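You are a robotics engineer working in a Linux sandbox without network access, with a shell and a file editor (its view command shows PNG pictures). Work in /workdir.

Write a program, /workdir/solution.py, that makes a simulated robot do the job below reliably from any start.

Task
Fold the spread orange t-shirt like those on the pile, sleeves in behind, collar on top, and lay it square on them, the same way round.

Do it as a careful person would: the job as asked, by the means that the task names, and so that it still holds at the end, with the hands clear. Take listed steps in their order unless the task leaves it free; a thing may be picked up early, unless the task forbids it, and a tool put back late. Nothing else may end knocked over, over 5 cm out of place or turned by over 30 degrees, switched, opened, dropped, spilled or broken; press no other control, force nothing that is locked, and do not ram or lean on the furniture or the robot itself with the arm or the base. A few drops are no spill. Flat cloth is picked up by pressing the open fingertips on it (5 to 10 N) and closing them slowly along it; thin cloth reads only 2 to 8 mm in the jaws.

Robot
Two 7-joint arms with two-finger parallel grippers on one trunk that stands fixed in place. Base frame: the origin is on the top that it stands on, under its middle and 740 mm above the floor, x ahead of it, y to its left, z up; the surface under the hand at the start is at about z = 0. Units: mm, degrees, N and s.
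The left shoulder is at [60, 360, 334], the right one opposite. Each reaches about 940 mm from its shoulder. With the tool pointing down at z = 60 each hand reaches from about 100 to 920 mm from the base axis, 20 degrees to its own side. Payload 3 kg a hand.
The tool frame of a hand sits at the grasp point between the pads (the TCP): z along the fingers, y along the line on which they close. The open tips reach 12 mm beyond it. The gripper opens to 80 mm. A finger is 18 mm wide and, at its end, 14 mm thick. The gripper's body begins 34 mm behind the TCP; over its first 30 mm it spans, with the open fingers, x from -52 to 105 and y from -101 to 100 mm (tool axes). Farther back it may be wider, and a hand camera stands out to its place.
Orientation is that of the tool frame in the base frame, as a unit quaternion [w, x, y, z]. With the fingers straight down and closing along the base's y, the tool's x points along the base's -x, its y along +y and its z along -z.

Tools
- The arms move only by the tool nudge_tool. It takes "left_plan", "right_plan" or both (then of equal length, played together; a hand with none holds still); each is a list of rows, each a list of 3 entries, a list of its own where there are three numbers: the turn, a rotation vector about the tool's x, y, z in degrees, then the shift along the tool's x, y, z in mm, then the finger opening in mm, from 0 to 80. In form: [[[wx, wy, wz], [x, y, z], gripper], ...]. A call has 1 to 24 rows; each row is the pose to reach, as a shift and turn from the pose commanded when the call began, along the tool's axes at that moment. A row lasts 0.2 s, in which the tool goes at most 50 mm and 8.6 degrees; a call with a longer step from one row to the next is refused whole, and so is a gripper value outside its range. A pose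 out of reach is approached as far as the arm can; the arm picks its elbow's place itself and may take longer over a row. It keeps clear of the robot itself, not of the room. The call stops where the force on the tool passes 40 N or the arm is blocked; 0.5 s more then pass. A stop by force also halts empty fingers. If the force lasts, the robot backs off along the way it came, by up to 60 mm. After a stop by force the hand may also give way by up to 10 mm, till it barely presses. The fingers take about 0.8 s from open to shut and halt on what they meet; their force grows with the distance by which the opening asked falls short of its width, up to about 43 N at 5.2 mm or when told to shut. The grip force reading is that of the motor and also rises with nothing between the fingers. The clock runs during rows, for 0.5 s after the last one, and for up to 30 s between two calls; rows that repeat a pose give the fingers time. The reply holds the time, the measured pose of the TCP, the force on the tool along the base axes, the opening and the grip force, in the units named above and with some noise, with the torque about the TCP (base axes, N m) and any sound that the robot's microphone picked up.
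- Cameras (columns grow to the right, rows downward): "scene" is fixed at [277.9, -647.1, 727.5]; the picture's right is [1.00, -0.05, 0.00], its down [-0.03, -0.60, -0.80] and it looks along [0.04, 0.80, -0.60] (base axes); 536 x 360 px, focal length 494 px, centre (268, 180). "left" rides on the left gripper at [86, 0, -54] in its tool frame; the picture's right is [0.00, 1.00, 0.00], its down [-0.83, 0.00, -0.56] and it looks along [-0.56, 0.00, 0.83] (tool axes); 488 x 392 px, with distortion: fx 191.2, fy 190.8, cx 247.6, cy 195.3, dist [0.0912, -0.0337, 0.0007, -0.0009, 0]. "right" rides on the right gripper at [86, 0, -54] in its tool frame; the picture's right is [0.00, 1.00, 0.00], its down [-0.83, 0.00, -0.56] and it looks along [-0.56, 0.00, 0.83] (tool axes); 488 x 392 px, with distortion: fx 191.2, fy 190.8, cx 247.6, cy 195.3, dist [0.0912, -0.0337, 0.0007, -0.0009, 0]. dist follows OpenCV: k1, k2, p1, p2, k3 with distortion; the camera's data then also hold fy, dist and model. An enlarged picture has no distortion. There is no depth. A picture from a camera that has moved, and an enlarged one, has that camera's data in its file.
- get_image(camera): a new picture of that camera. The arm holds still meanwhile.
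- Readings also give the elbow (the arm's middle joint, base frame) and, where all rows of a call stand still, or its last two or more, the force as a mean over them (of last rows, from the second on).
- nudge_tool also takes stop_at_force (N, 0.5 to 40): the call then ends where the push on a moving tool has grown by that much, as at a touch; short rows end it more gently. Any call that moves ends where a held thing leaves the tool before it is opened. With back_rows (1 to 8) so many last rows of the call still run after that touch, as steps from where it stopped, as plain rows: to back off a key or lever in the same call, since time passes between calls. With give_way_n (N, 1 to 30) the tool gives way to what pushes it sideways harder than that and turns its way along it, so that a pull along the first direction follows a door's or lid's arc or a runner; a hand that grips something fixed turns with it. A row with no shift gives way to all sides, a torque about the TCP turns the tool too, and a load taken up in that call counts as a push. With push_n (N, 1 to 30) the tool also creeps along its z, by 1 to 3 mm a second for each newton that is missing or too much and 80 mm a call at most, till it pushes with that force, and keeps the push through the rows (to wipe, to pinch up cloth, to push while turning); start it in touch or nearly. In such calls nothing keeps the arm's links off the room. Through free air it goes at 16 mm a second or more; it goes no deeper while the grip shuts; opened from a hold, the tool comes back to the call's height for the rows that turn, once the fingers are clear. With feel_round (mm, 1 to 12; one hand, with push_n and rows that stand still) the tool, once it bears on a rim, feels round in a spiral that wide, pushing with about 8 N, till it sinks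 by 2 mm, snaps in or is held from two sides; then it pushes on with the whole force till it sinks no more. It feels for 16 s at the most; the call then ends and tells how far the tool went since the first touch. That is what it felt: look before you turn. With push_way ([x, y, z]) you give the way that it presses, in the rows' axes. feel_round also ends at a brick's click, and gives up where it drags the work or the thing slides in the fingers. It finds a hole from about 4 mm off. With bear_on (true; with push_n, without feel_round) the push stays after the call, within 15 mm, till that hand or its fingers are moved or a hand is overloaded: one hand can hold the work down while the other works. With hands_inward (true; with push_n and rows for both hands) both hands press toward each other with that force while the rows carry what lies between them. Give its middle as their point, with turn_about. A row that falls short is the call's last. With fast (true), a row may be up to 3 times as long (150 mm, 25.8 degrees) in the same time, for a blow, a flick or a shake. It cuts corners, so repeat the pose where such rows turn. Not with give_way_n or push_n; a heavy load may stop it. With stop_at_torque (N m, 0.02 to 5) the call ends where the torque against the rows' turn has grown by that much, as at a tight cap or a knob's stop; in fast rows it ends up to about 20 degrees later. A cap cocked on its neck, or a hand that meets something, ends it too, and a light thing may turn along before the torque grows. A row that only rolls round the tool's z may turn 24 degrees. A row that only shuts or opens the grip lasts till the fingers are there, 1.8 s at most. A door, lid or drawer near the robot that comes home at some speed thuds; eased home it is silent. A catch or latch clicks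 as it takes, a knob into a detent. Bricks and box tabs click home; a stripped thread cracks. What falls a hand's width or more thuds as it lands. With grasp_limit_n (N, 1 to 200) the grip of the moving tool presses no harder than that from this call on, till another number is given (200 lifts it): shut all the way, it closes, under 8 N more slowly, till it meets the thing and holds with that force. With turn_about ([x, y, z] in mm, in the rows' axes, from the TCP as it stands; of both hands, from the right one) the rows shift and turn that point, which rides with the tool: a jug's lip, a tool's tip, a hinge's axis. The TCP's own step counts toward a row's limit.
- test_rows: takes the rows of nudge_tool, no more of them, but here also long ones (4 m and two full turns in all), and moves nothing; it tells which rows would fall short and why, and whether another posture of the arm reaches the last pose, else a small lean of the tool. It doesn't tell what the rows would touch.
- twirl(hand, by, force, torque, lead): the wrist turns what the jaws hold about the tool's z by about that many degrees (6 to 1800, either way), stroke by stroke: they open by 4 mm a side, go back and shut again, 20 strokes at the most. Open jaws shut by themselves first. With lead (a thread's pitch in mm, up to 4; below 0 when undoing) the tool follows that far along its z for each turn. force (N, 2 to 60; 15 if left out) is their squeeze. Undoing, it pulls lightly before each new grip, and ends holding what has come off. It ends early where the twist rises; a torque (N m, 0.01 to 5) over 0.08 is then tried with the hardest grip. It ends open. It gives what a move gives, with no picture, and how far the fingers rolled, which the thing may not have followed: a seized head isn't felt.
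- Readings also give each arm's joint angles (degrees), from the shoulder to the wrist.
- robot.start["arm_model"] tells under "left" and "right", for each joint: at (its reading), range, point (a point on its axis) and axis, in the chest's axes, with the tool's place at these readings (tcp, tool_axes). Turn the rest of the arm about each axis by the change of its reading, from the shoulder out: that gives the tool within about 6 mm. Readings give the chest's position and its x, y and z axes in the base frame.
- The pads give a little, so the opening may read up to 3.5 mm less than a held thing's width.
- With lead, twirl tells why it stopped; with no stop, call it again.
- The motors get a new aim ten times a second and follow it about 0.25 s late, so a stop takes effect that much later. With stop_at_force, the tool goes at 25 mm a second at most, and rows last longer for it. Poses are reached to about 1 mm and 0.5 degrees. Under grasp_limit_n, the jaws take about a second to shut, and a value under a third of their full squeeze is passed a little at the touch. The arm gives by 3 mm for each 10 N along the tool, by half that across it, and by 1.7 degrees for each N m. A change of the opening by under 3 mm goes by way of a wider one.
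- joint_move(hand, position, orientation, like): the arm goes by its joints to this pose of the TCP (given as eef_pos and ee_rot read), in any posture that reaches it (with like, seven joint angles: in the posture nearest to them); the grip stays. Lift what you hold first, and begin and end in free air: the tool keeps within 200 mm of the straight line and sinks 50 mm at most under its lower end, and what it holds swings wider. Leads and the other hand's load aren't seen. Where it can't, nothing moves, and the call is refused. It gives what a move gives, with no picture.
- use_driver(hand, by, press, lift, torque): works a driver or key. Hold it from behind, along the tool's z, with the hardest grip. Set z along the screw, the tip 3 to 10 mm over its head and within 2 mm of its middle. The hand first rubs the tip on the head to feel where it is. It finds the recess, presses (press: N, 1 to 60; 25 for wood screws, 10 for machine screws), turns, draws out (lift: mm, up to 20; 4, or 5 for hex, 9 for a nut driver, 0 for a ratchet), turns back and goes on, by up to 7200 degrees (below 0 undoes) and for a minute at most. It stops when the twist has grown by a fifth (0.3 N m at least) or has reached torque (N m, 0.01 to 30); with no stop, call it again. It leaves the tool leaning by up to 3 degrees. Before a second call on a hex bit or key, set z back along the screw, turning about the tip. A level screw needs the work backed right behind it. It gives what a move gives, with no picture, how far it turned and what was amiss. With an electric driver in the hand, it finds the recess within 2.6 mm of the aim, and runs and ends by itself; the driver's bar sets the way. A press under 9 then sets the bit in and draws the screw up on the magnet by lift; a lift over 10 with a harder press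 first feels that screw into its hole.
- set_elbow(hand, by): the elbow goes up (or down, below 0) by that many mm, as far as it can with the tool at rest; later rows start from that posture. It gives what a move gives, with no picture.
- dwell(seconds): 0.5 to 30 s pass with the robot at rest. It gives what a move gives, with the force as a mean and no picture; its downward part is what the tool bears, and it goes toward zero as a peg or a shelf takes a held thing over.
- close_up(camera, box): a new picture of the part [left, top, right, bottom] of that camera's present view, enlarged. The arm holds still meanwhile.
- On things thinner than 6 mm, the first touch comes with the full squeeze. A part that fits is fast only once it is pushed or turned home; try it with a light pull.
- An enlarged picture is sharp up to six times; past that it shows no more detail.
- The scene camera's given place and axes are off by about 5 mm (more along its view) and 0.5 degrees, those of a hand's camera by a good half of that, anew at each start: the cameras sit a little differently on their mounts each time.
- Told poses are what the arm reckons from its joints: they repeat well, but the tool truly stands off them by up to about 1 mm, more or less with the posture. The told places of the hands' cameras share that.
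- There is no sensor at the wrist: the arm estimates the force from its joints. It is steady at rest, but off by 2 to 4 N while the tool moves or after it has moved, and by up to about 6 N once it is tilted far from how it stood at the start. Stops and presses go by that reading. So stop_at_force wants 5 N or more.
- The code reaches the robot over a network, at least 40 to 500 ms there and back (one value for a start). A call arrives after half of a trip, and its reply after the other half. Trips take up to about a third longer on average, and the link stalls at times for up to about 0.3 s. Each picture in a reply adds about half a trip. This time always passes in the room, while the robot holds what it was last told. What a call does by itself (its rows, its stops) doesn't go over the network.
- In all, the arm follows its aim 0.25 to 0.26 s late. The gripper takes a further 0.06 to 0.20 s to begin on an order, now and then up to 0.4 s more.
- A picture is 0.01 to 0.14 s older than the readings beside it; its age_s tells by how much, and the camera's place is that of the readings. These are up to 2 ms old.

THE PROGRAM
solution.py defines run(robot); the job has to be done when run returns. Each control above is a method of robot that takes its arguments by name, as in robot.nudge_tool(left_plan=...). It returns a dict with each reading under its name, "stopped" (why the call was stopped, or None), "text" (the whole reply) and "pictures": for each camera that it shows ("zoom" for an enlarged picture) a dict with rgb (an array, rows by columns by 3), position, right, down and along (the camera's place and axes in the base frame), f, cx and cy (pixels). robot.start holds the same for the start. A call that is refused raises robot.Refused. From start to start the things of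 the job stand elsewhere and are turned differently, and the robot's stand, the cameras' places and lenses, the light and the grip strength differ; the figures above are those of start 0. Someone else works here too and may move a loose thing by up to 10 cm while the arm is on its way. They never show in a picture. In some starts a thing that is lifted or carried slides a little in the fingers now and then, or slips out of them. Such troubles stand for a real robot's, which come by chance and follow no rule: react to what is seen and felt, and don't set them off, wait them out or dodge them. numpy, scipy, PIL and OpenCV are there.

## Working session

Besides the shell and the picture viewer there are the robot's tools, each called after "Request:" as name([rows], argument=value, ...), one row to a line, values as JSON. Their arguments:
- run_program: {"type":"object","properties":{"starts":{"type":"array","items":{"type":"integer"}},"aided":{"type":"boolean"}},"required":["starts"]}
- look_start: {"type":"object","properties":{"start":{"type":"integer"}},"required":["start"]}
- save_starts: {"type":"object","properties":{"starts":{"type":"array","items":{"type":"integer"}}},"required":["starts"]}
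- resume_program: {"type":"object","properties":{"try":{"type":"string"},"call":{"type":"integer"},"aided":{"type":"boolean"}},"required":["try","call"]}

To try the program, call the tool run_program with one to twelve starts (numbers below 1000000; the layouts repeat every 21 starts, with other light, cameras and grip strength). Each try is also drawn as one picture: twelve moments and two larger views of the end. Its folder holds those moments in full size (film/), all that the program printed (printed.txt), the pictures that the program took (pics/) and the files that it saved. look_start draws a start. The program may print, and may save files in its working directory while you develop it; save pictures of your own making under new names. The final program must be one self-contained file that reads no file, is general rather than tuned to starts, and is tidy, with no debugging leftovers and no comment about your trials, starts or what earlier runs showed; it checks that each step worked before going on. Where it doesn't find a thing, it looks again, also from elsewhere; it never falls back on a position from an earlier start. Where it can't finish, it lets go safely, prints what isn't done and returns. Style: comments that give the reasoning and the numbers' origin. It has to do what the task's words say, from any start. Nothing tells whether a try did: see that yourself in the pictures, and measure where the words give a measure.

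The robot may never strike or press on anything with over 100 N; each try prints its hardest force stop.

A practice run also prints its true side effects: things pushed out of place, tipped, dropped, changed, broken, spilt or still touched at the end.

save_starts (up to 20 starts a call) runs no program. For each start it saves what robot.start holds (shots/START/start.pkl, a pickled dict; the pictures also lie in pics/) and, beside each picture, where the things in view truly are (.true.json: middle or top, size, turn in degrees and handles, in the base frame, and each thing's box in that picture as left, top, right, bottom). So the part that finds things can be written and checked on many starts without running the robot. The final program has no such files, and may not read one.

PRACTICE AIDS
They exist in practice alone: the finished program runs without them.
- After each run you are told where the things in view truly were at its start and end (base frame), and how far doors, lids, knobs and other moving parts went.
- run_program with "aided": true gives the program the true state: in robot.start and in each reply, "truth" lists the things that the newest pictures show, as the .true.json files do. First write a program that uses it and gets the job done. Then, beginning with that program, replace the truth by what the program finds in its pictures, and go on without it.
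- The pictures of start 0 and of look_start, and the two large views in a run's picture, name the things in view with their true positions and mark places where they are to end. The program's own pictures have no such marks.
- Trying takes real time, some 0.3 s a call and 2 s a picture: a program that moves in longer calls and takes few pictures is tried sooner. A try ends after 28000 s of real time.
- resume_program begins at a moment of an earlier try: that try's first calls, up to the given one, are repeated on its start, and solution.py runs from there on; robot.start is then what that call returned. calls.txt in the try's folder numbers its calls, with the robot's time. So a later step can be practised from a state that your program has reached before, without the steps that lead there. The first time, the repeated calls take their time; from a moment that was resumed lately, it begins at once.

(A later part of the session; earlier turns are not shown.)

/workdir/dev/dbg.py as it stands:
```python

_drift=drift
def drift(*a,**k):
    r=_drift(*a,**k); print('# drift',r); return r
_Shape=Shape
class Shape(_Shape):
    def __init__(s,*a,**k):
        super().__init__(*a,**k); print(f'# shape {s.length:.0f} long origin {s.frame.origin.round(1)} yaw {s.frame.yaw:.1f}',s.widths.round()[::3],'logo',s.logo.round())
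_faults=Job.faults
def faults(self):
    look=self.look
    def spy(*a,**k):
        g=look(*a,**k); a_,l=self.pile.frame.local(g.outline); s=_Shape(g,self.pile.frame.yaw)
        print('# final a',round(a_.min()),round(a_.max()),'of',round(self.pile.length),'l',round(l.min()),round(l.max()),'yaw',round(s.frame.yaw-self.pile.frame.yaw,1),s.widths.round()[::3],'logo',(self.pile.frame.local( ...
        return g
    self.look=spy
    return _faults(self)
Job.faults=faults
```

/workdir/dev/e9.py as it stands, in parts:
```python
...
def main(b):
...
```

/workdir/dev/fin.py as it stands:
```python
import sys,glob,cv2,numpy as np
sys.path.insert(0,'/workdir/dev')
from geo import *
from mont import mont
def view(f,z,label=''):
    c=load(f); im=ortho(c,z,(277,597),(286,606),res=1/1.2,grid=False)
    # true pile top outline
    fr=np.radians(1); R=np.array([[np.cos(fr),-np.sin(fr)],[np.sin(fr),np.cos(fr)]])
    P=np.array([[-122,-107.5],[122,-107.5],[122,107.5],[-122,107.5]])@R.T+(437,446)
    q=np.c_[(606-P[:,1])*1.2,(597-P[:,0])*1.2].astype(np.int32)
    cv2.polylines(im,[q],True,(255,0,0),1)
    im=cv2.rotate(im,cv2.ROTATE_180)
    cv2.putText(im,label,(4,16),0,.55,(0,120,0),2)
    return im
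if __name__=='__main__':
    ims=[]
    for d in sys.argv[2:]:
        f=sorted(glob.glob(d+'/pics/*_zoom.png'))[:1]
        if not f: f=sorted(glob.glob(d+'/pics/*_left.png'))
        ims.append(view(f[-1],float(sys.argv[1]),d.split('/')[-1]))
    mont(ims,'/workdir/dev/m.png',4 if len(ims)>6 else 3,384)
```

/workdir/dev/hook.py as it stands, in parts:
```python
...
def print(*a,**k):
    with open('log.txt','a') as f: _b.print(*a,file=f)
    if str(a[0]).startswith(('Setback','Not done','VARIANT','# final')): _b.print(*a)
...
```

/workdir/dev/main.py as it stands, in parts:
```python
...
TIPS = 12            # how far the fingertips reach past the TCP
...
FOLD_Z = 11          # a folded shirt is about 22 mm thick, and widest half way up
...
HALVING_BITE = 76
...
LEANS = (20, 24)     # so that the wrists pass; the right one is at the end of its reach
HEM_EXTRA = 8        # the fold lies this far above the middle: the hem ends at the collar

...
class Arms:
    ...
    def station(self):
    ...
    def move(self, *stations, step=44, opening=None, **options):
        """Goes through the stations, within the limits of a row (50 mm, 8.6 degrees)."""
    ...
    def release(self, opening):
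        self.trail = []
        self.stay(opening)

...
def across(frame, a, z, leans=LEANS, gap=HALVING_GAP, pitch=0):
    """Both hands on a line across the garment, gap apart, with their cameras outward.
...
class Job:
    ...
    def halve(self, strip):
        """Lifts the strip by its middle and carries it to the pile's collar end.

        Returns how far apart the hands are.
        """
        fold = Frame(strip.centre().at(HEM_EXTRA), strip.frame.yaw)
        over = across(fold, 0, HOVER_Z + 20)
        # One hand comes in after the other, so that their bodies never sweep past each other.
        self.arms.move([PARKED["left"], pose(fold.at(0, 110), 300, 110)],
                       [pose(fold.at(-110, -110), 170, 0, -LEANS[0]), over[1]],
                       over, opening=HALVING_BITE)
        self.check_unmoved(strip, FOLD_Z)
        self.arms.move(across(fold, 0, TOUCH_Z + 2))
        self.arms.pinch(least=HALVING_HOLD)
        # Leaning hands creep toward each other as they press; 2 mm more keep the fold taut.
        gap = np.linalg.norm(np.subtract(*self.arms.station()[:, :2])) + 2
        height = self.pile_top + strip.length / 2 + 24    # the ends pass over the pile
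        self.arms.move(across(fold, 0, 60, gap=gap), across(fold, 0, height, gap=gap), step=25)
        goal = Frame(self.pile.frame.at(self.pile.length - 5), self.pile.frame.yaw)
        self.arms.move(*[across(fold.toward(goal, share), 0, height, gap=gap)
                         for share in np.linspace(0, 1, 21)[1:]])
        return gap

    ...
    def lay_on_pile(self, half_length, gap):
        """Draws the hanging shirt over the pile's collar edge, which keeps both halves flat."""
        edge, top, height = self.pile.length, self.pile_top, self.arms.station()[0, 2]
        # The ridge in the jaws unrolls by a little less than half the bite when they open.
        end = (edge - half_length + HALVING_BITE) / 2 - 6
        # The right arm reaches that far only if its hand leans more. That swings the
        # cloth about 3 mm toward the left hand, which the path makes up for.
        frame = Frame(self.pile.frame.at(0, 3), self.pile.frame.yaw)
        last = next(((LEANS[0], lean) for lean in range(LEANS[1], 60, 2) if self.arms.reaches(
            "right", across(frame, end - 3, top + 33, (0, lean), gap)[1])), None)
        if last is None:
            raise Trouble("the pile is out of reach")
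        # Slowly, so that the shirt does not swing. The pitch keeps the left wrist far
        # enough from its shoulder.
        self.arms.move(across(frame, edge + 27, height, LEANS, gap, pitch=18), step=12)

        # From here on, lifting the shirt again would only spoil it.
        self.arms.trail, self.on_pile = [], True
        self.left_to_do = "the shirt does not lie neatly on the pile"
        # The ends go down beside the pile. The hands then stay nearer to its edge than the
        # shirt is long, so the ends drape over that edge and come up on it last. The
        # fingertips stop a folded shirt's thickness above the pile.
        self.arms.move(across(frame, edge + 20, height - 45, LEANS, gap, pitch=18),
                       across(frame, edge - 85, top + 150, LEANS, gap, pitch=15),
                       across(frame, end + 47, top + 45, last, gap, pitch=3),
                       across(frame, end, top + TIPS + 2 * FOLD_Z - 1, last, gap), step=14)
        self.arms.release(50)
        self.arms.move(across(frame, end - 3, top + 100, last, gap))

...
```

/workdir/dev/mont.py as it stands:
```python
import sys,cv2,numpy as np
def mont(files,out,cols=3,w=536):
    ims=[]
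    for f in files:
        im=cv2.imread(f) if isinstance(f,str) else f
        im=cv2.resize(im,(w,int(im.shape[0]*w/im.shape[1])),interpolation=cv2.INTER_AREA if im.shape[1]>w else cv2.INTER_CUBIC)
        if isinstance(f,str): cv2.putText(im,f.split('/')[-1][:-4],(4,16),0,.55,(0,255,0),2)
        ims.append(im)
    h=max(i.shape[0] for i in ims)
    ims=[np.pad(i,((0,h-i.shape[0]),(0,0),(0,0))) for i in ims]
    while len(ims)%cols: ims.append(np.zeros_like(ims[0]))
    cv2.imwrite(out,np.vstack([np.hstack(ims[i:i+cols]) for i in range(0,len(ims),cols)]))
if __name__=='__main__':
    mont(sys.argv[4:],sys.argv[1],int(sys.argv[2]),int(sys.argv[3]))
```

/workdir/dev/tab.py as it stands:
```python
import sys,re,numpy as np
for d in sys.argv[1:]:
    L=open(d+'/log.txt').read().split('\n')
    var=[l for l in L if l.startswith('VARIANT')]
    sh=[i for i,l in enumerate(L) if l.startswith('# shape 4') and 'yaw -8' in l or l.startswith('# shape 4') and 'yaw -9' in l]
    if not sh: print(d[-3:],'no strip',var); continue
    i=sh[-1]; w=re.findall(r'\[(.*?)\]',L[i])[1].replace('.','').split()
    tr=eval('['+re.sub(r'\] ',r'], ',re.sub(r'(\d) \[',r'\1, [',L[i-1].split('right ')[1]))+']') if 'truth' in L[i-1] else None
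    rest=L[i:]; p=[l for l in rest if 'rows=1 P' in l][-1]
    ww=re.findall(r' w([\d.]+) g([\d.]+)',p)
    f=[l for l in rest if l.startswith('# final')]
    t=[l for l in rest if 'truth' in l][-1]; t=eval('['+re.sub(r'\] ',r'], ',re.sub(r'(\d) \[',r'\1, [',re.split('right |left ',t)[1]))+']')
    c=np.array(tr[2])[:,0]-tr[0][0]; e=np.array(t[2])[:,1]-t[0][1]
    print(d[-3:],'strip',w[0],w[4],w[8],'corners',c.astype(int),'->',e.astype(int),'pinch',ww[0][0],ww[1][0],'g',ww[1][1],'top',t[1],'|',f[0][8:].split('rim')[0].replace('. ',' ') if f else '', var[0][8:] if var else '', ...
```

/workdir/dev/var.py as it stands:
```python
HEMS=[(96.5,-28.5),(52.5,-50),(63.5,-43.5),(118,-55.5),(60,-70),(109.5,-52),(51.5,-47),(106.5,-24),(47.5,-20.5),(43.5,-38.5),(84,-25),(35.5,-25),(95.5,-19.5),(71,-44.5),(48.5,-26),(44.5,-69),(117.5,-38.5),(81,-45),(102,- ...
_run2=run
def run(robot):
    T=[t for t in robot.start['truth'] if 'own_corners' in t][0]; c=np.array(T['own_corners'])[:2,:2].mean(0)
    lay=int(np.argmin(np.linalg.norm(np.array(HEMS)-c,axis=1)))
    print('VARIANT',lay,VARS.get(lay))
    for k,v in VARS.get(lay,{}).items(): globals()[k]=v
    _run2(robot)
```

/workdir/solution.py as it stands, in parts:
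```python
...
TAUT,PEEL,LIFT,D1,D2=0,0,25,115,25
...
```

View /workdir/dev/m.png

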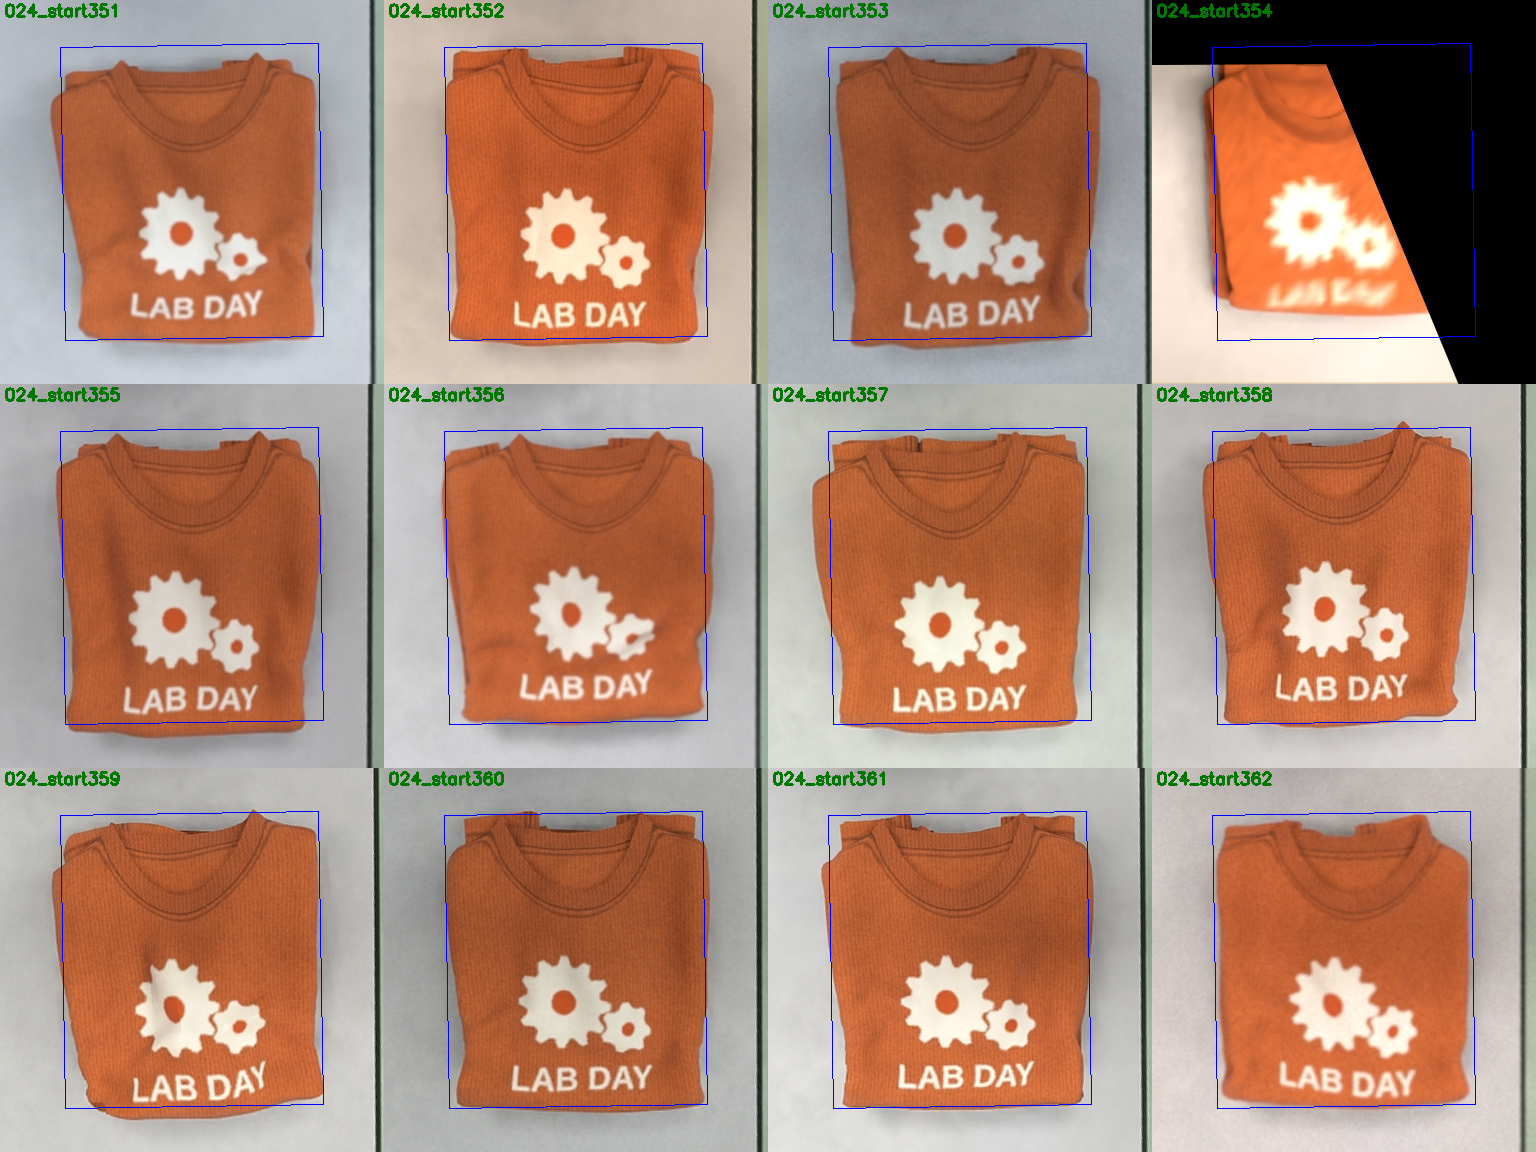

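```bash
cd /workdir && python3 - <<'E'
p='/workdir/dev/main.py'; s=open(p).read()
a=s.index("        # The ends go down beside the pile."); b=s.index("        self.arms.release(50)")
s=s[:a]+'''        # The ends go down beside the pile. The hands then stay nearer to its edge than the
        # shirt is long, so the ends drape over that edge and come up on it last. Only then
        # does the fold sink to a shirt's thickness; dragged so low, it would shift the pile.
        self.arms.move(across(frame, edge + 20, height - 45, LEANS, gap, pitch=18),
                       across(frame, edge - 100, top + 150, LEANS, gap, pitch=15),
                       across(frame, end + 32, top + 55, last, gap, pitch=3),
                       across(frame, end, top + 46, last, gap),
                       across(frame, end, top + TIPS + 2 * FOLD_Z, last, gap), step=14)
'''+s[b:]
s=s.replace("(edge - half_length + HALVING_BITE) / 2 - 6","(edge - half_length + HALVING_BITE) / 2 - 4")
s=s.replace('''        # Leaning hands creep toward each other as they press; 2 mm more keep the fold taut.
        gap = np.linalg.norm(np.subtract(*self.arms.station()[:, :2])) + 2
''','''        gap = np.linalg.norm(np.subtract(*self.arms.station()[:, :2])) + TAUT
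''')
s=s.replace("HEM_EXTRA = 8 ","TAUT = 10            # takes up the slack between the pinches, which would narrow the fold\nHEM_EXTRA = 7 ")
open(p,'w').write(s)
E
cat > dev/vars.py <<'E'
VARS={k:dict(TAUT=(10,15,20)[k%3]) for k in range(21)}
E
cat dev/main.py dev/hook.py dev/dbg.py dev/vars.py dev/var.py > solution.py && python3 -c "import solution" && python3 -c "print([ (s,s%21) for s in range(363,375)])"
```

```text
[(363, 6), (364, 7), (365, 8), (366, 9), (367, 10), (368, 11), (369, 12), (370, 13), (371, 14), (372, 15), (373, 16), (374, 17)]
```

Request:
run_program(starts=[363,364,365,366,367,368,369,370,371,372,373,374], aided=true)

```text
start 363: the program ran to its end; ended at 159 s after 85 calls; force stops 0; side effects: none; picture: runs/025_start363/film.png
truly, at the start (base frame, mm): spread orange t-shirt middle [311.0, -55.0, 2.0], its own corners (two of the hem, then the upper outer ends) [[57.0, 135.0, 2.0], [46.0, -229.0, 3.0], [429.0, -334.0, 3.0], [446.0, 215.0, 3.0]], the middle of its top edge [535.0, -62.0, 2.0], 100% lying open; folded orange t-shirt middle [437.0, 446.0, 31.0], turned 91.0 degrees; folded orange t-shirt middle [440.0, 442.0, 10.0], turned 89.0 degrees
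truly, at the end (base frame, mm): spread orange t-shirt middle [446.0, 445.0, 53.0], its own corners (two of the hem, then the upper outer ends) [[321.0, 363.0, 53.0], [320.0, 484.0, 51.0], [399.0, 443.0, 46.0], [405.0, 470.0, 57.0]], the middle of its top edge [332.0, 440.0, 53.0], 28% lying open; folded orange t-shirt middle [439.0, 446.0, 31.0], turned 91.0 degrees; folded orange t-shirt middle [442.0, 442.0, 10.0], turned 89.0 degrees
VARIANT 6 {'TAUT': 10}
# final a -4 243 of 236 l -111 119 yaw 1.2 [205. 205. 209. 215. 218. 223. 226. 229. 227.] logo [  2. -10.] rim 21 top 28

start 364: the program ran to its end; ended at 173 s after 83 calls; force stops 0; side effects: none; picture: runs/025_start364/film.png
truly, at the start (base frame, mm): spread orange t-shirt middle [366.0, -12.0, 2.0], its own corners (two of the hem, then the upper outer ends) [[98.0, 158.0, 2.0], [115.0, -206.0, 3.0], [506.0, -280.0, 3.0], [480.0, 268.0, 3.0]], the middle of its top edge [590.0, -1.0, 2.0], 100% lying open; folded orange t-shirt middle [437.0, 446.0, 31.0], turned 91.0 degrees; folded orange t-shirt middle [440.0, 442.0, 10.0], turned 89.0 degrees
truly, at the end (base frame, mm): spread orange t-shirt middle [453.0, 446.0, 53.0], its own corners (two of the hem, then the upper outer ends) [[321.0, 376.0, 53.0], [321.0, 488.0, 53.0], [407.0, 441.0, 47.0], [407.0, 446.0, 58.0]], the middle of its top edge [342.0, 455.0, 54.0], 28% lying open; folded orange t-shirt middle [437.0, 446.0, 31.0], turned 91.0 degrees; folded orange t-shirt middle [440.0, 442.0, 10.0], turned 89.0 degrees
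VARIANT 7 {'TAUT': 15}
# final a -13 234 of 234 l -111 117 yaw 0.2 [202. 199. 205. 211. 215. 218. 220. 225. 226.] logo [-11. -12.] rim 39 top 46

start 365: the program ran to its end; ended at 157 s after 85 calls; force stops 0; side effects: none; picture: runs/025_start365/film.png
truly, at the start (base frame, mm): spread orange t-shirt middle [307.0, -22.0, 2.0], its own corners (two of the hem, then the upper outer ends) [[49.0, 162.0, 2.0], [46.0, -203.0, 3.0], [432.0, -297.0, 3.0], [436.0, 251.0, 3.0]], the middle of its top edge [531.0, -24.0, 2.0], 100% lying open; folded orange t-shirt middle [437.0, 446.0, 31.0], turned 91.0 degrees; folded orange t-shirt middle [440.0, 442.0, 10.0], turned 89.0 degrees
truly, at the end (base frame, mm): spread orange t-shirt middle [449.0, 446.0, 54.0], its own corners (two of the hem, then the upper outer ends) [[316.0, 407.0, 53.0], [325.0, 488.0, 49.0], [412.0, 446.0, 47.0], [417.0, 495.0, 57.0]], the middle of its top edge [332.0, 449.0, 55.0], 27% lying open; folded orange t-shirt middle [437.0, 446.0, 31.0], turned 91.0 degrees; folded orange t-shirt middle [440.0, 442.0, 10.0], turned 89.0 degrees
VARIANT 8 {'TAUT': 20}
# final a -7 245 of 236 l -110 110 yaw -0.4 [209. 204. 207. 211. 213. 217. 219. 219. 219.] logo [-0. -6.] rim 26 top 33

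start 366: the program ran to its end; ended at 167 s after 85 calls; force stops 0; side effects: none; picture: runs/025_start366/film.png
truly, at the start (base frame, mm): spread orange t-shirt middle [302.0, -63.0, 2.0], its own corners (two of the hem, then the upper outer ends) [[60.0, 143.0, 2.0], [27.0, -220.0, 3.0], [403.0, -348.0, 3.0], [454.0, 199.0, 3.0]], the middle of its top edge [525.0, -84.0, 2.0], 100% lying open; folded orange t-shirt middle [437.0, 446.0, 31.0], turned 91.0 degrees; folded orange t-shirt middle [440.0, 442.0, 10.0], turned 89.0 degrees
truly, at the end (base frame, mm): spread orange t-shirt middle [455.0, 444.0, 54.0], its own corners (two of the hem, then the upper outer ends) [[330.0, 383.0, 49.0], [326.0, 479.0, 53.0], [412.0, 443.0, 46.0], [421.0, 458.0, 59.0]], the middle of its top edge [336.0, 446.0, 55.0], 27% lying open; folded orange t-shirt middle [437.0, 446.0, 31.0], turned 91.0 degrees; folded orange t-shirt middle [440.0, 442.0, 10.0], turned 89.0 degrees
VARIANT 9 {'TAUT': 10}
# final a -14 238 of 236 l -106 118 yaw 1.4 [200. 199. 200. 204. 209. 214. 216. 220. 223.] logo [ -7. -10.] rim 35 top 42

start 367: the program ran to its end; ended at 156 s after 87 calls; force stops 0; side effects: none; picture: runs/025_start367/film.png
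truly, at the start (base frame, mm): spread orange t-shirt middle [343.0, -13.0, 2.0], its own corners (two of the hem, then the upper outer ends) [[75.0, 157.0, 2.0], [93.0, -207.0, 3.0], [483.0, -280.0, 3.0], [456.0, 268.0, 3.0]], the middle of its top edge [567.0, -2.0, 2.0], 100% lying open; folded orange t-shirt middle [437.0, 446.0, 31.0], turned 91.0 degrees; folded orange t-shirt middle [440.0, 442.0, 10.0], turned 89.0 degrees
truly, at the end (base frame, mm): spread orange t-shirt middle [450.0, 447.0, 54.0], its own corners (two of the hem, then the upper outer ends) [[325.0, 396.0, 52.0], [319.0, 500.0, 53.0], [413.0, 423.0, 47.0], [400.0, 469.0, 52.0]], the middle of its top edge [338.0, 454.0, 49.0], 29% lying open; folded orange t-shirt middle [437.0, 446.0, 31.0], turned 91.0 degrees; folded orange t-shirt middle [440.0, 442.0, 10.0], turned 89.0 degrees
VARIANT 10 {'TAUT': 15}
# final a -4 233 of 232 l -121 119 yaw -0.8 [194. 194. 200. 209. 220. 228. 236. 240. 236.] logo [-17.  -9.] rim 27 top 34
Not done: the shirt's size is 34 mm off the pile's.

start 368: the program ran to its end; ended at 177 s after 82 calls; force stops 0; side effects: none; picture: runs/025_start368/film.png
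truly, at the start (base frame, mm): spread orange t-shirt middle [295.0, -31.0, 2.0], its own corners (two of the hem, then the upper outer ends) [[40.0, 157.0, 2.0], [31.0, -207.0, 3.0], [415.0, -309.0, 3.0], [428.0, 240.0, 3.0]], the middle of its top edge [519.0, -37.0, 2.0], 100% lying open; folded orange t-shirt middle [437.0, 446.0, 31.0], turned 91.0 degrees; folded orange t-shirt middle [440.0, 442.0, 10.0], turned 89.0 degrees
truly, at the end (base frame, mm): spread orange t-shirt middle [452.0, 444.0, 53.0], its own corners (two of the hem, then the upper outer ends) [[316.0, 385.0, 57.0], [323.0, 493.0, 54.0], [421.0, 406.0, 49.0], [418.0, 490.0, 54.0]], the middle of its top edge [340.0, 450.0, 49.0], 28% lying open; folded orange t-shirt middle [437.0, 446.0, 31.0], turned 91.0 degrees; folded orange t-shirt middle [440.0, 442.0, 10.0], turned 89.0 degrees
VARIANT 11 {'TAUT': 20}
# final a -15 242 of 235 l -114 112 yaw -1.7 [202. 198. 201. 205. 210. 216. 221. 224. 225.] logo [-10.  -6.] rim 31 top 38

start 369: the program ran to its end; ended at 159 s after 86 calls; force stops 0; side effects: none; picture: runs/025_start369/film.png
truly, at the start (base frame, mm): spread orange t-shirt middle [354.0, 7.0, 2.0], its own corners (two of the hem, then the upper outer ends) [[77.0, 162.0, 2.0], [114.0, -201.0, 3.0], [508.0, -253.0, 3.0], [452.0, 293.0, 3.0]], the middle of its top edge [577.0, 30.0, 2.0], 100% lying open; folded orange t-shirt middle [437.0, 446.0, 31.0], turned 91.0 degrees; folded orange t-shirt middle [440.0, 442.0, 10.0], turned 89.0 degrees
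truly, at the end (base frame, mm): spread orange t-shirt middle [449.0, 444.0, 54.0], its own corners (two of the hem, then the upper outer ends) [[326.0, 407.0, 48.0], [320.0, 481.0, 53.0], [413.0, 438.0, 47.0], [414.0, 470.0, 54.0]], the middle of its top edge [333.0, 443.0, 55.0], 27% lying open; folded orange t-shirt middle [437.0, 446.0, 31.0], turned 91.0 degrees; folded orange t-shirt middle [440.0, 442.0, 10.0], turned 89.0 degrees
VARIANT 12 {'TAUT': 10}
# final a -11 240 of 235 l -104 112 yaw 0.2 [200. 197. 196. 202. 208. 210. 213. 213. 214.] logo [-2. -6.] rim 32 top 39

start 370: the program ran to its end; ended at 158 s after 84 calls; force stops 0; side effects: none; picture: runs/025_start370/film.png
truly, at the start (base frame, mm): spread orange t-shirt middle [327.0, 1.0, 2.0], its own corners (two of the hem, then the upper outer ends) [[39.0, 135.0, 2.0], [103.0, -224.0, 3.0], [499.0, -248.0, 3.0], [404.0, 293.0, 3.0]], the middle of its top edge [548.0, 39.0, 2.0], 100% lying open; folded orange t-shirt middle [437.0, 446.0, 31.0], turned 91.0 degrees; folded orange t-shirt middle [440.0, 442.0, 10.0], turned 89.0 degrees
truly, at the end (base frame, mm): spread orange t-shirt middle [453.0, 443.0, 54.0], its own corners (two of the hem, then the upper outer ends) [[331.0, 404.0, 55.0], [314.0, 507.0, 51.0], [416.0, 436.0, 46.0], [413.0, 476.0, 52.0]], the middle of its top edge [337.0, 440.0, 56.0], 28% lying open; folded orange t-shirt middle [437.0, 446.0, 31.0], turned 91.0 degrees; folded orange t-shirt middle [440.0, 442.0, 10.0], turned 89.0 degrees
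VARIANT 13 {'TAUT': 15}
# final a -13 240 of 235 l -101 121 yaw 2.8 [201. 200. 198. 201. 209. 214. 219. 221. 221.] logo [-8. -5.] rim 34 top 41

start 371: the program ran to its end; ended at 168 s after 85 calls; force stops 0; side effects: none; picture: runs/025_start371/film.png
truly, at the start (base frame, mm): spread orange t-shirt middle [308.0, -31.0, 2.0], its own corners (two of the hem, then the upper outer ends) [[52.0, 156.0, 2.0], [45.0, -208.0, 3.0], [429.0, -308.0, 3.0], [440.0, 241.0, 3.0]], the middle of its top edge [532.0, -35.0, 2.0], 100% lying open; folded orange t-shirt middle [437.0, 446.0, 31.0], turned 91.0 degrees; folded orange t-shirt middle [440.0, 442.0, 10.0], turned 89.0 degrees
truly, at the end (base frame, mm): spread orange t-shirt middle [452.0, 448.0, 53.0], its own corners (two of the hem, then the upper outer ends) [[319.0, 399.0, 51.0], [328.0, 485.0, 51.0], [415.0, 421.0, 46.0], [421.0, 496.0, 55.0]], the middle of its top edge [337.0, 447.0, 56.0], 28% lying open; folded orange t-shirt middle [437.0, 446.0, 31.0], turned 91.0 degrees; folded orange t-shirt middle [440.0, 442.0, 10.0], turned 89.0 degrees
VARIANT 14 {'TAUT': 20}
# final a -13 237 of 234 l -111 109 yaw -0.9 [204. 204. 209. 212. 213. 213. 217. 217. 218.] logo [-9. -8.] rim 32 top 39

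start 372: the program ran to its end; ended at 191 s after 87 calls; force stops 0; side effects: none; picture: runs/025_start372/film.png
truly, at the start (base frame, mm): spread orange t-shirt middle [304.0, -60.0, 2.0], its own corners (two of the hem, then the upper outer ends) [[38.0, 113.0, 2.0], [51.0, -251.0, 3.0], [441.0, -329.0, 3.0], [421.0, 219.0, 3.0]], the middle of its top edge [528.0, -51.0, 2.0], 100% lying open; folded orange t-shirt middle [437.0, 446.0, 31.0], turned 91.0 degrees; folded orange t-shirt middle [440.0, 442.0, 10.0], turned 89.0 degrees
truly, at the end (base frame, mm): spread orange t-shirt middle [452.0, 449.0, 54.0], its own corners (two of the hem, then the upper outer ends) [[325.0, 400.0, 51.0], [325.0, 486.0, 54.0], [409.0, 450.0, 47.0], [416.0, 480.0, 56.0]], the middle of its top edge [335.0, 456.0, 56.0], 28% lying open; folded orange t-shirt middle [437.0, 446.0, 31.0], turned 91.0 degrees; folded orange t-shirt middle [440.0, 442.0, 10.0], turned 89.0 degrees
VARIANT 15 {'TAUT': 10}
# final a -12 235 of 234 l -108 110 yaw 1.4 [203. 197. 199. 204. 207. 211. 214. 215. 216.] logo [ -7. -18.] rim 31 top 38

start 373: the program ran to its end; ended at 178 s after 84 calls; force stops 0; side effects: none; picture: runs/025_start373/film.png
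truly, at the start (base frame, mm): spread orange t-shirt middle [375.0, -5.0, 2.0], its own corners (two of the hem, then the upper outer ends) [[94.0, 142.0, 2.0], [141.0, -219.0, 3.0], [536.0, -260.0, 3.0], [465.0, 284.0, 3.0]], the middle of its top edge [597.0, 24.0, 2.0], 100% lying open; folded orange t-shirt middle [437.0, 446.0, 31.0], turned 91.0 degrees; folded orange t-shirt middle [440.0, 442.0, 10.0], turned 89.0 degrees
truly, at the end (base frame, mm): spread orange t-shirt middle [450.0, 445.0, 53.0], its own corners (two of the hem, then the upper outer ends) [[319.0, 374.0, 54.0], [323.0, 494.0, 51.0], [410.0, 413.0, 47.0], [411.0, 481.0, 53.0]], the middle of its top edge [337.0, 441.0, 48.0], 29% lying open; folded orange t-shirt middle [437.0, 446.0, 31.0], turned 91.0 degrees; folded orange t-shirt middle [440.0, 442.0, 10.0], turned 89.0 degrees
VARIANT 16 {'TAUT': 15}
# final a -12 236 of 234 l -116 122 yaw 0.8 [205. 203. 210. 214. 221. 227. 234. 237. 238.] logo [-8. -7.] rim 31 top 38
Not done: the shirt's size is 28 mm off the pile's.

start 374: the program ran to its end; ended at 180 s after 86 calls; force stops 0; side effects: none; picture: runs/025_start374/film.png
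truly, at the start (base frame, mm): spread orange t-shirt middle [340.0, -64.0, 2.0], its own corners (two of the hem, then the upper outer ends) [[94.0, 137.0, 2.0], [68.0, -227.0, 3.0], [447.0, -346.0, 3.0], [486.0, 201.0, 3.0]], the middle of its top edge [563.0, -80.0, 2.0], 100% lying open; folded orange t-shirt middle [437.0, 446.0, 31.0], turned 91.0 degrees; folded orange t-shirt middle [440.0, 442.0, 10.0], turned 89.0 degrees
truly, at the end (base frame, mm): spread orange t-shirt middle [449.0, 444.0, 53.0], its own corners (two of the hem, then the upper outer ends) [[322.0, 380.0, 55.0], [318.0, 485.0, 53.0], [405.0, 459.0, 51.0], [388.0, 457.0, 55.0]], the middle of its top edge [333.0, 456.0, 56.0], 28% lying open; folded orange t-shirt middle [437.0, 446.0, 31.0], turned 91.0 degrees; folded orange t-shirt middle [440.0, 442.0, 10.0], turned 89.0 degrees
VARIANT 17 {'TAUT': 20}
Setback: a hand fell short of its place.
# final a -9 240 of 236 l -111 129 yaw 3.9 [207. 206. 209. 215. 220. 227. 234. 239. 240.] logo [ -4. -12.] rim 29 top 36
Not done: the shirt's size is 29 mm off the pile's.
```

```bash
cd /workdir && python3 dev/fin.py 55 runs/025_start3*; python3 dev/tab.py runs/025* | cut -c1-104; grep -v truth runs/025_start374/log.txt | grep -B4 -A3 Setback | cut -c1-215
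```

```text
363 strip 213 202 203 corners [ 52 -46  57 -51] -> [-82  39  -2  25] pinch 8.2 7.0 g 22.0 top 82.0 | a -
364 strip 204 200 198 corners [ 37 -39  64 -37] -> [-70  42  -5   0] pinch 7.8 7.0 g 32.5 top 80.0 | a -
365 strip 203 200 202 corners [ 31 -41  44 -57] -> [-39  42   0  49] pinch 7.8 8.8 g 20.8 top 74.0 | a -
366 strip 209 204 203 corners [ 51 -37  66 -23] -> [-61  35  -1  14] pinch 7.6 7.8 g 21.4 top 78.0 | a -
367 strip 203 196 199 corners [ 31 -42  48 -54] -> [-51  53 -24  22] pinch 8.6 7.7 g 35.5 top 83.0 | a -
368 strip 201 199 199 corners [ 30 -26  43 -58] -> [-59  49 -38  46] pinch 7.2 7.6 g 19.1 top 79.0 | a -
369 strip 201 196 196 corners [ 36 -41  55 -17] -> [-37  37  -6  26] pinch 6.8 6.4 g 30.2 top 76.0 | a -
370 no strip ["VARIANT 13 {'TAUT': 15}"]
371 strip 202 198 204 corners [ 37 -38  51 -60] -> [-49  37 -27  48] pinch 7.2 9.6 g 20.5 top 77.0 | a -
372 strip 206 198 200 corners [ 48 -32  67 -50] -> [-49  37   1  31] pinch 7.0 8.6 g 31.6 top 80.0 | a -
373 no strip ["VARIANT 16 {'TAUT': 15}"]
374 strip 200 202 205 corners [ 28 -30  63 -49] -> [-64  41  15  13] pinch 6.8 7.0 g 30.3 top 78.0 | a -
[76] rows=14  t=160.7 real=1115  | [409, 512, 193] F-0.9 w6.6 g31.5 J[-26, -3, -2, 142, 12, 64, -122] | [409, 376, 194] F1.6 w6.7 g29.7 J[45, 55, 26, 65, 6, 50, -32]
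[77] rows=14  t=164.3 real=1167  | [529, 513, 71] F2.2 w6.6 g31.8 J[-27, 22, 5, 132, 28, 37, -136] | [527, 376, 72] F2.7 w6.6 g29.4 J[50, 84, 20, 29, -1, 46, -42]
[78] rows=1  t=167.2 real=1190  | [528, 507, 70] F0.3 w50.2 g0.1 J[-27, 22, 5, 132, 27, 38, -135] | [525, 378, 75] F1.6 w49.8 g0.1 J[50, 84, 20, 28, -1, 46, -42]
[79] rows=2  t=168.5 real=1198  | [530, 524, 139] F0.1 w50.3 g0.0 J[-28, 13, 4, 132, 26, 44, -133] | [536, 373, 131] F1.2 w49.8 g0.1 J[47, 74, 19, 40, -1, 46, -40]
Setback: a hand fell short of its place.
[80] rows=1  t=169.5 real=1199  | [530, 524, 139] F-0.2 w50.3 g0.0 J[-28, 13, 4, 132, 26, 44, -133] | [536, 373, 131] F1.7 w49.8 g0.1 J[47, 74, 19, 40, -1, 46, -40]
[81] rows=15  t=173.7 real=1202  | [502, 448, 342] F1.0 w80.0 g0.1 J[-22, -7, 11, 122, -2, 82, -10] | [480, -259, 281] F-0.4 w79.8 g0.0 J[25, -16, -11, 144, -4, 52, 16]
# final a -9 240 of 236 l -111 129 yaw 3.9 [207. 206. 209. 215. 220. 227. 234. 239. 240.] logo [ -4. -12.] rim 29 top 36
```

View /workdir/dev/m.png

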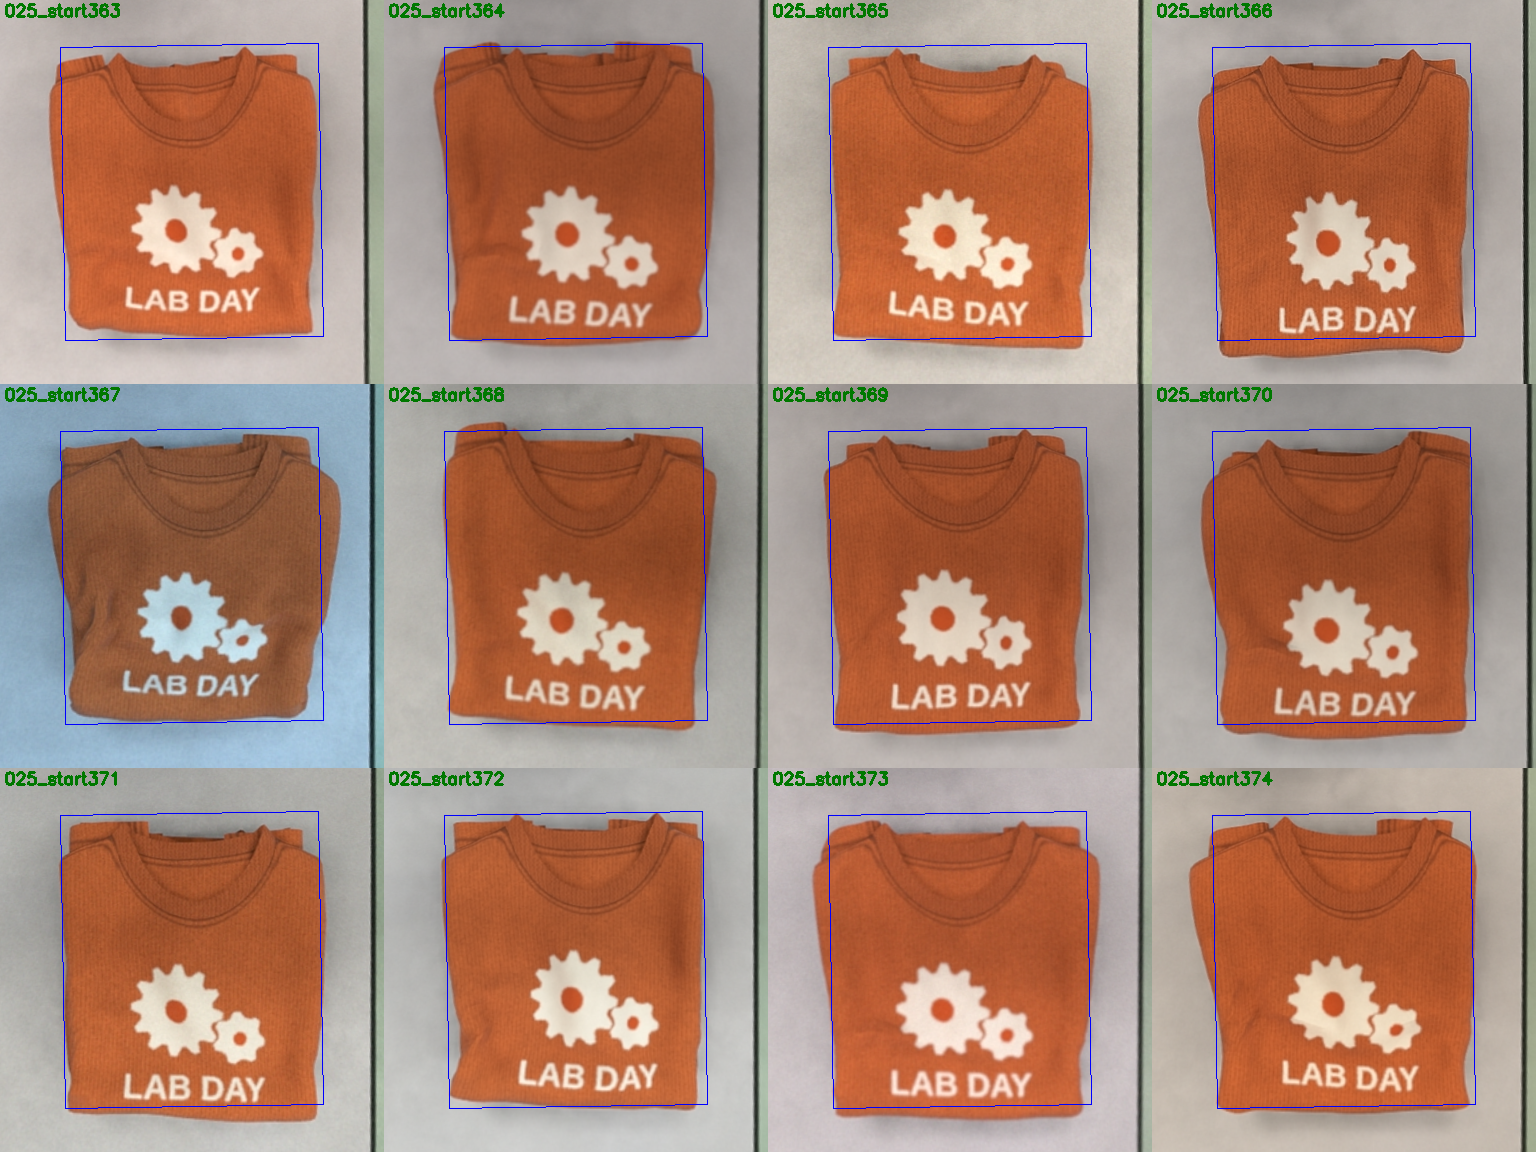

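```bash
cd /workdir && python3 - <<'E'
import glob,cv2,numpy as np,sys
sys.path.insert(0,'dev')
ims=[]
for s in (367,373,374,363,365,369,371,372):
    f=sorted(glob.glob(f'runs/025_start{s}/pics/*_left.png'))[-2]
    im=cv2.imread(f)[0:350,130:370].copy(); cv2.putText(im,str(s),(4,16),0,.6,(255,0,0),2); ims.append(im)
cv2.imwrite('dev/m.png',np.vstack([np.hstack(ims[:4]),np.hstack(ims[4:])]))
E
for s in 367 373 374 363 365 369 371 372; do echo -n "$s "; grep truth runs/025_start$s/log.txt | tail -4 | head -1 | cut -c18- | sed 's/\.0//g'; done; grep "# shape 4" runs/025_start373/log.txt runs/025_start370/log.txt | cut -c 1-170
```

```text
367  [328, 450, 205] 318 [[359, 408, 71], [335, 511, 68], [341, 432, 160], [311, 466, 157]] [302, 463, 98]
373  [326, 448, 209] 323 [[339, 387, 69], [329, 497, 75], [345, 419, 165], [313, 483, 173]] [315, 446, 99]
374  [326, 443, 206] 324 [[345, 381, 74], [330, 481, 68], [345, 444, 160], [308, 454, 148]] [298, 452, 98]
363  [327, 445, 197] 310 [[344, 362, 63], [334, 488, 63], [347, 441, 145], [306, 470, 159]] [303, 438, 86]
365  [325, 446, 203] 315 [[330, 407, 67], [331, 484, 69], [344, 443, 162], [313, 494, 175]] [316, 443, 91]
369  [326, 446, 208] 323 [[334, 412, 78], [336, 487, 73], [350, 436, 166], [320, 472, 180]] [303, 446, 96]
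371  [325, 445, 210] 323 [[329, 398, 74], [334, 477, 78], [332, 414, 172], [312, 491, 182]] [308, 436, 100]
372  [324, 448, 209] 321 [[326, 405, 77], [344, 482, 76], [343, 453, 160], [303, 480, 179]] [282, 452, 103]
runs/025_start373/log.txt:# shape 499 long origin [133.  -32.1] yaw -0.3 [363. 363. 363. 362. 363. 458. 525. 513. 326.] logo [331.   2.]
runs/025_start373/log.txt:# shape 498 long origin [ 129.5 -165.5] yaw -0.4 [277. 279. 280. 280. 281. 328. 361. 357. 265.] logo [336. 102.]
runs/025_start373/log.txt:# shape 497 long origin [132.8 -53.7] yaw -0.1 [207. 206. 206. 205. 203. 202. 202. 204. 201.] logo [333.   1.]
runs/025_start370/log.txt:# shape 499 long origin [134.  -55.4] yaw 1.2 [204. 204. 205. 205. 203. 201. 199. 202. 203.] logo [335.  -0.]
```

View /workdir/dev/m.png

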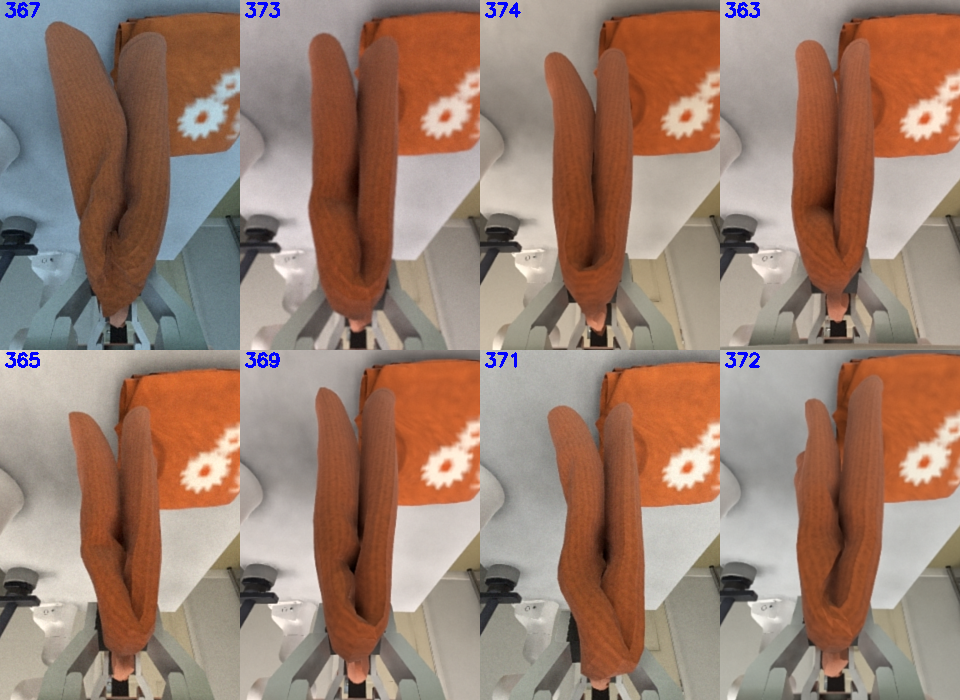

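```bash
cd /workdir && grep -n "TAPER" runs/018_start315/solution.py | head -5 | cut -c1-200; for d in runs/018_start3*; do echo -n "${d: -3} "; grep VARIANT $d/log.txt | cut -c9- | tr -d "\n'"; grep -B1 "# shirt False False" $d/log.txt | head -2 | sed 's/\.0//g; s/.*truth right//; s/# shirt False False.*yaw [-0-9.]*//; s/logo.*//' | tr -d '\n'; echo; done
```

```text
63:GAP, LEANS, SHIFT, EXTRA, TAPER, NARROW, BITE, LEAST = 152, (13, 23), 9, 0, 0, 0, 76, 5.5
555:                self.fold_under(shape, np.array([8, 2 + TAPER]) + NARROW - half, -1, draw_taut=True)
562:                self.fold_under(shape, 2 * (half - NARROW) - np.array([12, 1 + 2 * TAPER]), 1, draw_taut=False)
628:VARS={0:dict(TAPER=10),1:dict(TAPER=16),2:dict(GAP=134,LEANS=(17,24)),3:dict(GAP=134,LEANS=(17,24),TAPER=10),
629:4:dict(GAP=120,LEANS=(17,24)),5:dict(GAP=120,LEANS=(20,24),TAPER=10),6:dict(GAP=108,LEANS=(24,24)),7:dict(EXTRA=8,TAPER=10),
315 
316 
317 
318 
319 
320 
321 
322 
323 
324 
325 
326 grep: runs/018_start315/log.txt: No such file or directory
grep: runs/018_start315/log.txt: No such file or directory
grep: runs/018_start316/log.txt: No such file or directory
grep: runs/018_start316/log.txt: No such file or directory
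grep: runs/018_start317/log.txt: No such file or directory
grep: runs/018_start317/log.txt: No such file or directory
grep: runs/018_start318/log.txt: No such file or directory
grep: runs/018_start318/log.txt: No such file or directory
grep: runs/018_start319/log.txt: No such file or directory
grep: runs/018_start319/log.txt: No such file or directory
grep: runs/018_start320/log.txt: No such file or directory
grep: runs/018_start320/log.txt: No such file or directory
grep: runs/018_start321/log.txt: No such file or directory
grep: runs/018_start321/log.txt: No such file or directory
grep: runs/018_start322/log.txt: No such file or directory
grep: runs/018_start322/log.txt: No such file or directory
grep: runs/018_start323/log.txt: No such file or directory
grep: runs/018_start323/log.txt: No such file or directory
grep: runs/018_start324/log.txt: No such file or directory
grep: runs/018_start324/log.txt: No such file or directory
grep: runs/018_start325/log.txt: No such file or directory
grep: runs/018_start325/log.txt: No such file or directory
grep: runs/018_start326/log.txt: No such file or directory
grep: runs/018_start326/log.txt: No such file or directory
```

```bash
cd /workdir && for d in runs/018_start3*; do echo -n "${d: -3} "; grep VARIANT $d/printed.txt | cut -c9- | tr -d "\n'"; grep -B1 "# shirt False False" $d/printed.txt | head -2 | sed 's/\.0//g; s/.*truth right \[[^]]*\]//; s/# shirt False False.*yaw [-0-9.]*//; s/logo.*//; s/\[\[[^]]*\], \[[^]]*\],//' | tr -d '\n'; grep "# final" $d/printed.txt | sed 's/.*yaw [-0-9.]*//; s/logo.*//' | tr -d '\n'; echo; done
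```

```text
315 0 {TAPER: 10} 29  [514, -76, 14], [499, -46, 13]] [605, -38, 5] [198. 198. 198. 196. 194. 190. 187. 188. 187.]  [201. 196. 197. 205. 213. 219. 228. 233. 236.] 
316 1 {TAPER: 16} 26  [500, -5, 1], [514, -119, 5]] [616, -49, 2] [206. 203. 198. 195. 192. 189. 186. 183. 178.]  [196. 196. 199. 200. 207. 210. 213. 216. 219.] 
317 2 {GAP: 134, LEANS: (17, 24)} 29  [526, 7, 1], [525, -83, 5]] [618, -49, 2] [201. 205. 206. 206. 207. 207. 209. 214. 213.]  [209. 208. 215. 222. 228. 233. 238. 239. 240.] 
318 3 {GAP: 134, LEANS: (17, 24), TAPER: 10} 22  [510, 28, 1], [511, -105, 5]] [609, -45, 2] [195. 194. 192. 191. 190. 189. 186. 185. 184.]  [195. 193. 196. 199. 203. 209. 211. 214. 214.] 
319 4 {GAP: 120, LEANS: (17, 24)} 21  [521, 7, 1], [520, -92, 5]] [614, -51, 2] [210. 206. 204. 205. 204. 205. 206. 210. 210.] 
320 5 {GAP: 120, LEANS: (20, 24), TAPER: 10} 21  [509, 25, 1], [513, -107, 5]] [610, -46, 2] [205. 200. 199. 197. 195. 193. 190. 191. 190.]  [198. 197. 199. 203. 206. 211. 217. 215. 219.] 
321 6 {GAP: 108, LEANS: (24, 24)} 26  [520, 9, 1], [522, -93, 5]] [614, -50, 2] [196. 199. 200. 200. 200. 201. 203. 208. 207.] 
322 7 {EXTRA: 8, TAPER: 10} 25  [506, -54, 13], [518, -78, 5]] [608, -43, 2] [200. 203. 203. 202. 200. 196. 194. 193. 191.]  [201. 195. 197. 202. 212. 215. 218. 215. 211.] 
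323 8 {GAP: 134, LEANS: (17, 24), EXTRA: 8, TAPER: 6} 22  [511, 31, 1], [518, -76, 5]] [610, -39, 2] [199. 199. 201. 200. 201. 200. 201. 205. 201.] 
324 9 {TAPER: 10, NARROW: 4, BITE: 80} 22  [514, -48, 11], [502, -121, 5]] [611, -45, 2] [196. 194. 191. 189. 187. 184. 182. 182. 180.] 
325 10 {LEANS: (20, 24), TAPER: 10} 33  [513, 27, 1], [520, -70, 5]] [613, -40, 2] [198. 200. 202. 205. 205. 202. 195. 193. 189.]  [201. 203. 203. 212. 218. 229. 233. 227. 225.] 
326 11 {GAP: 168, TAPER: 10} 27  [506, -80, 20], [512, -65, 8]] [609, -40, 2] [204. 203. 200. 197. 195. 192. 192. 193. 190.]  [208. 202. 209. 214. 220. 227. 231. 234. 235.] 
```

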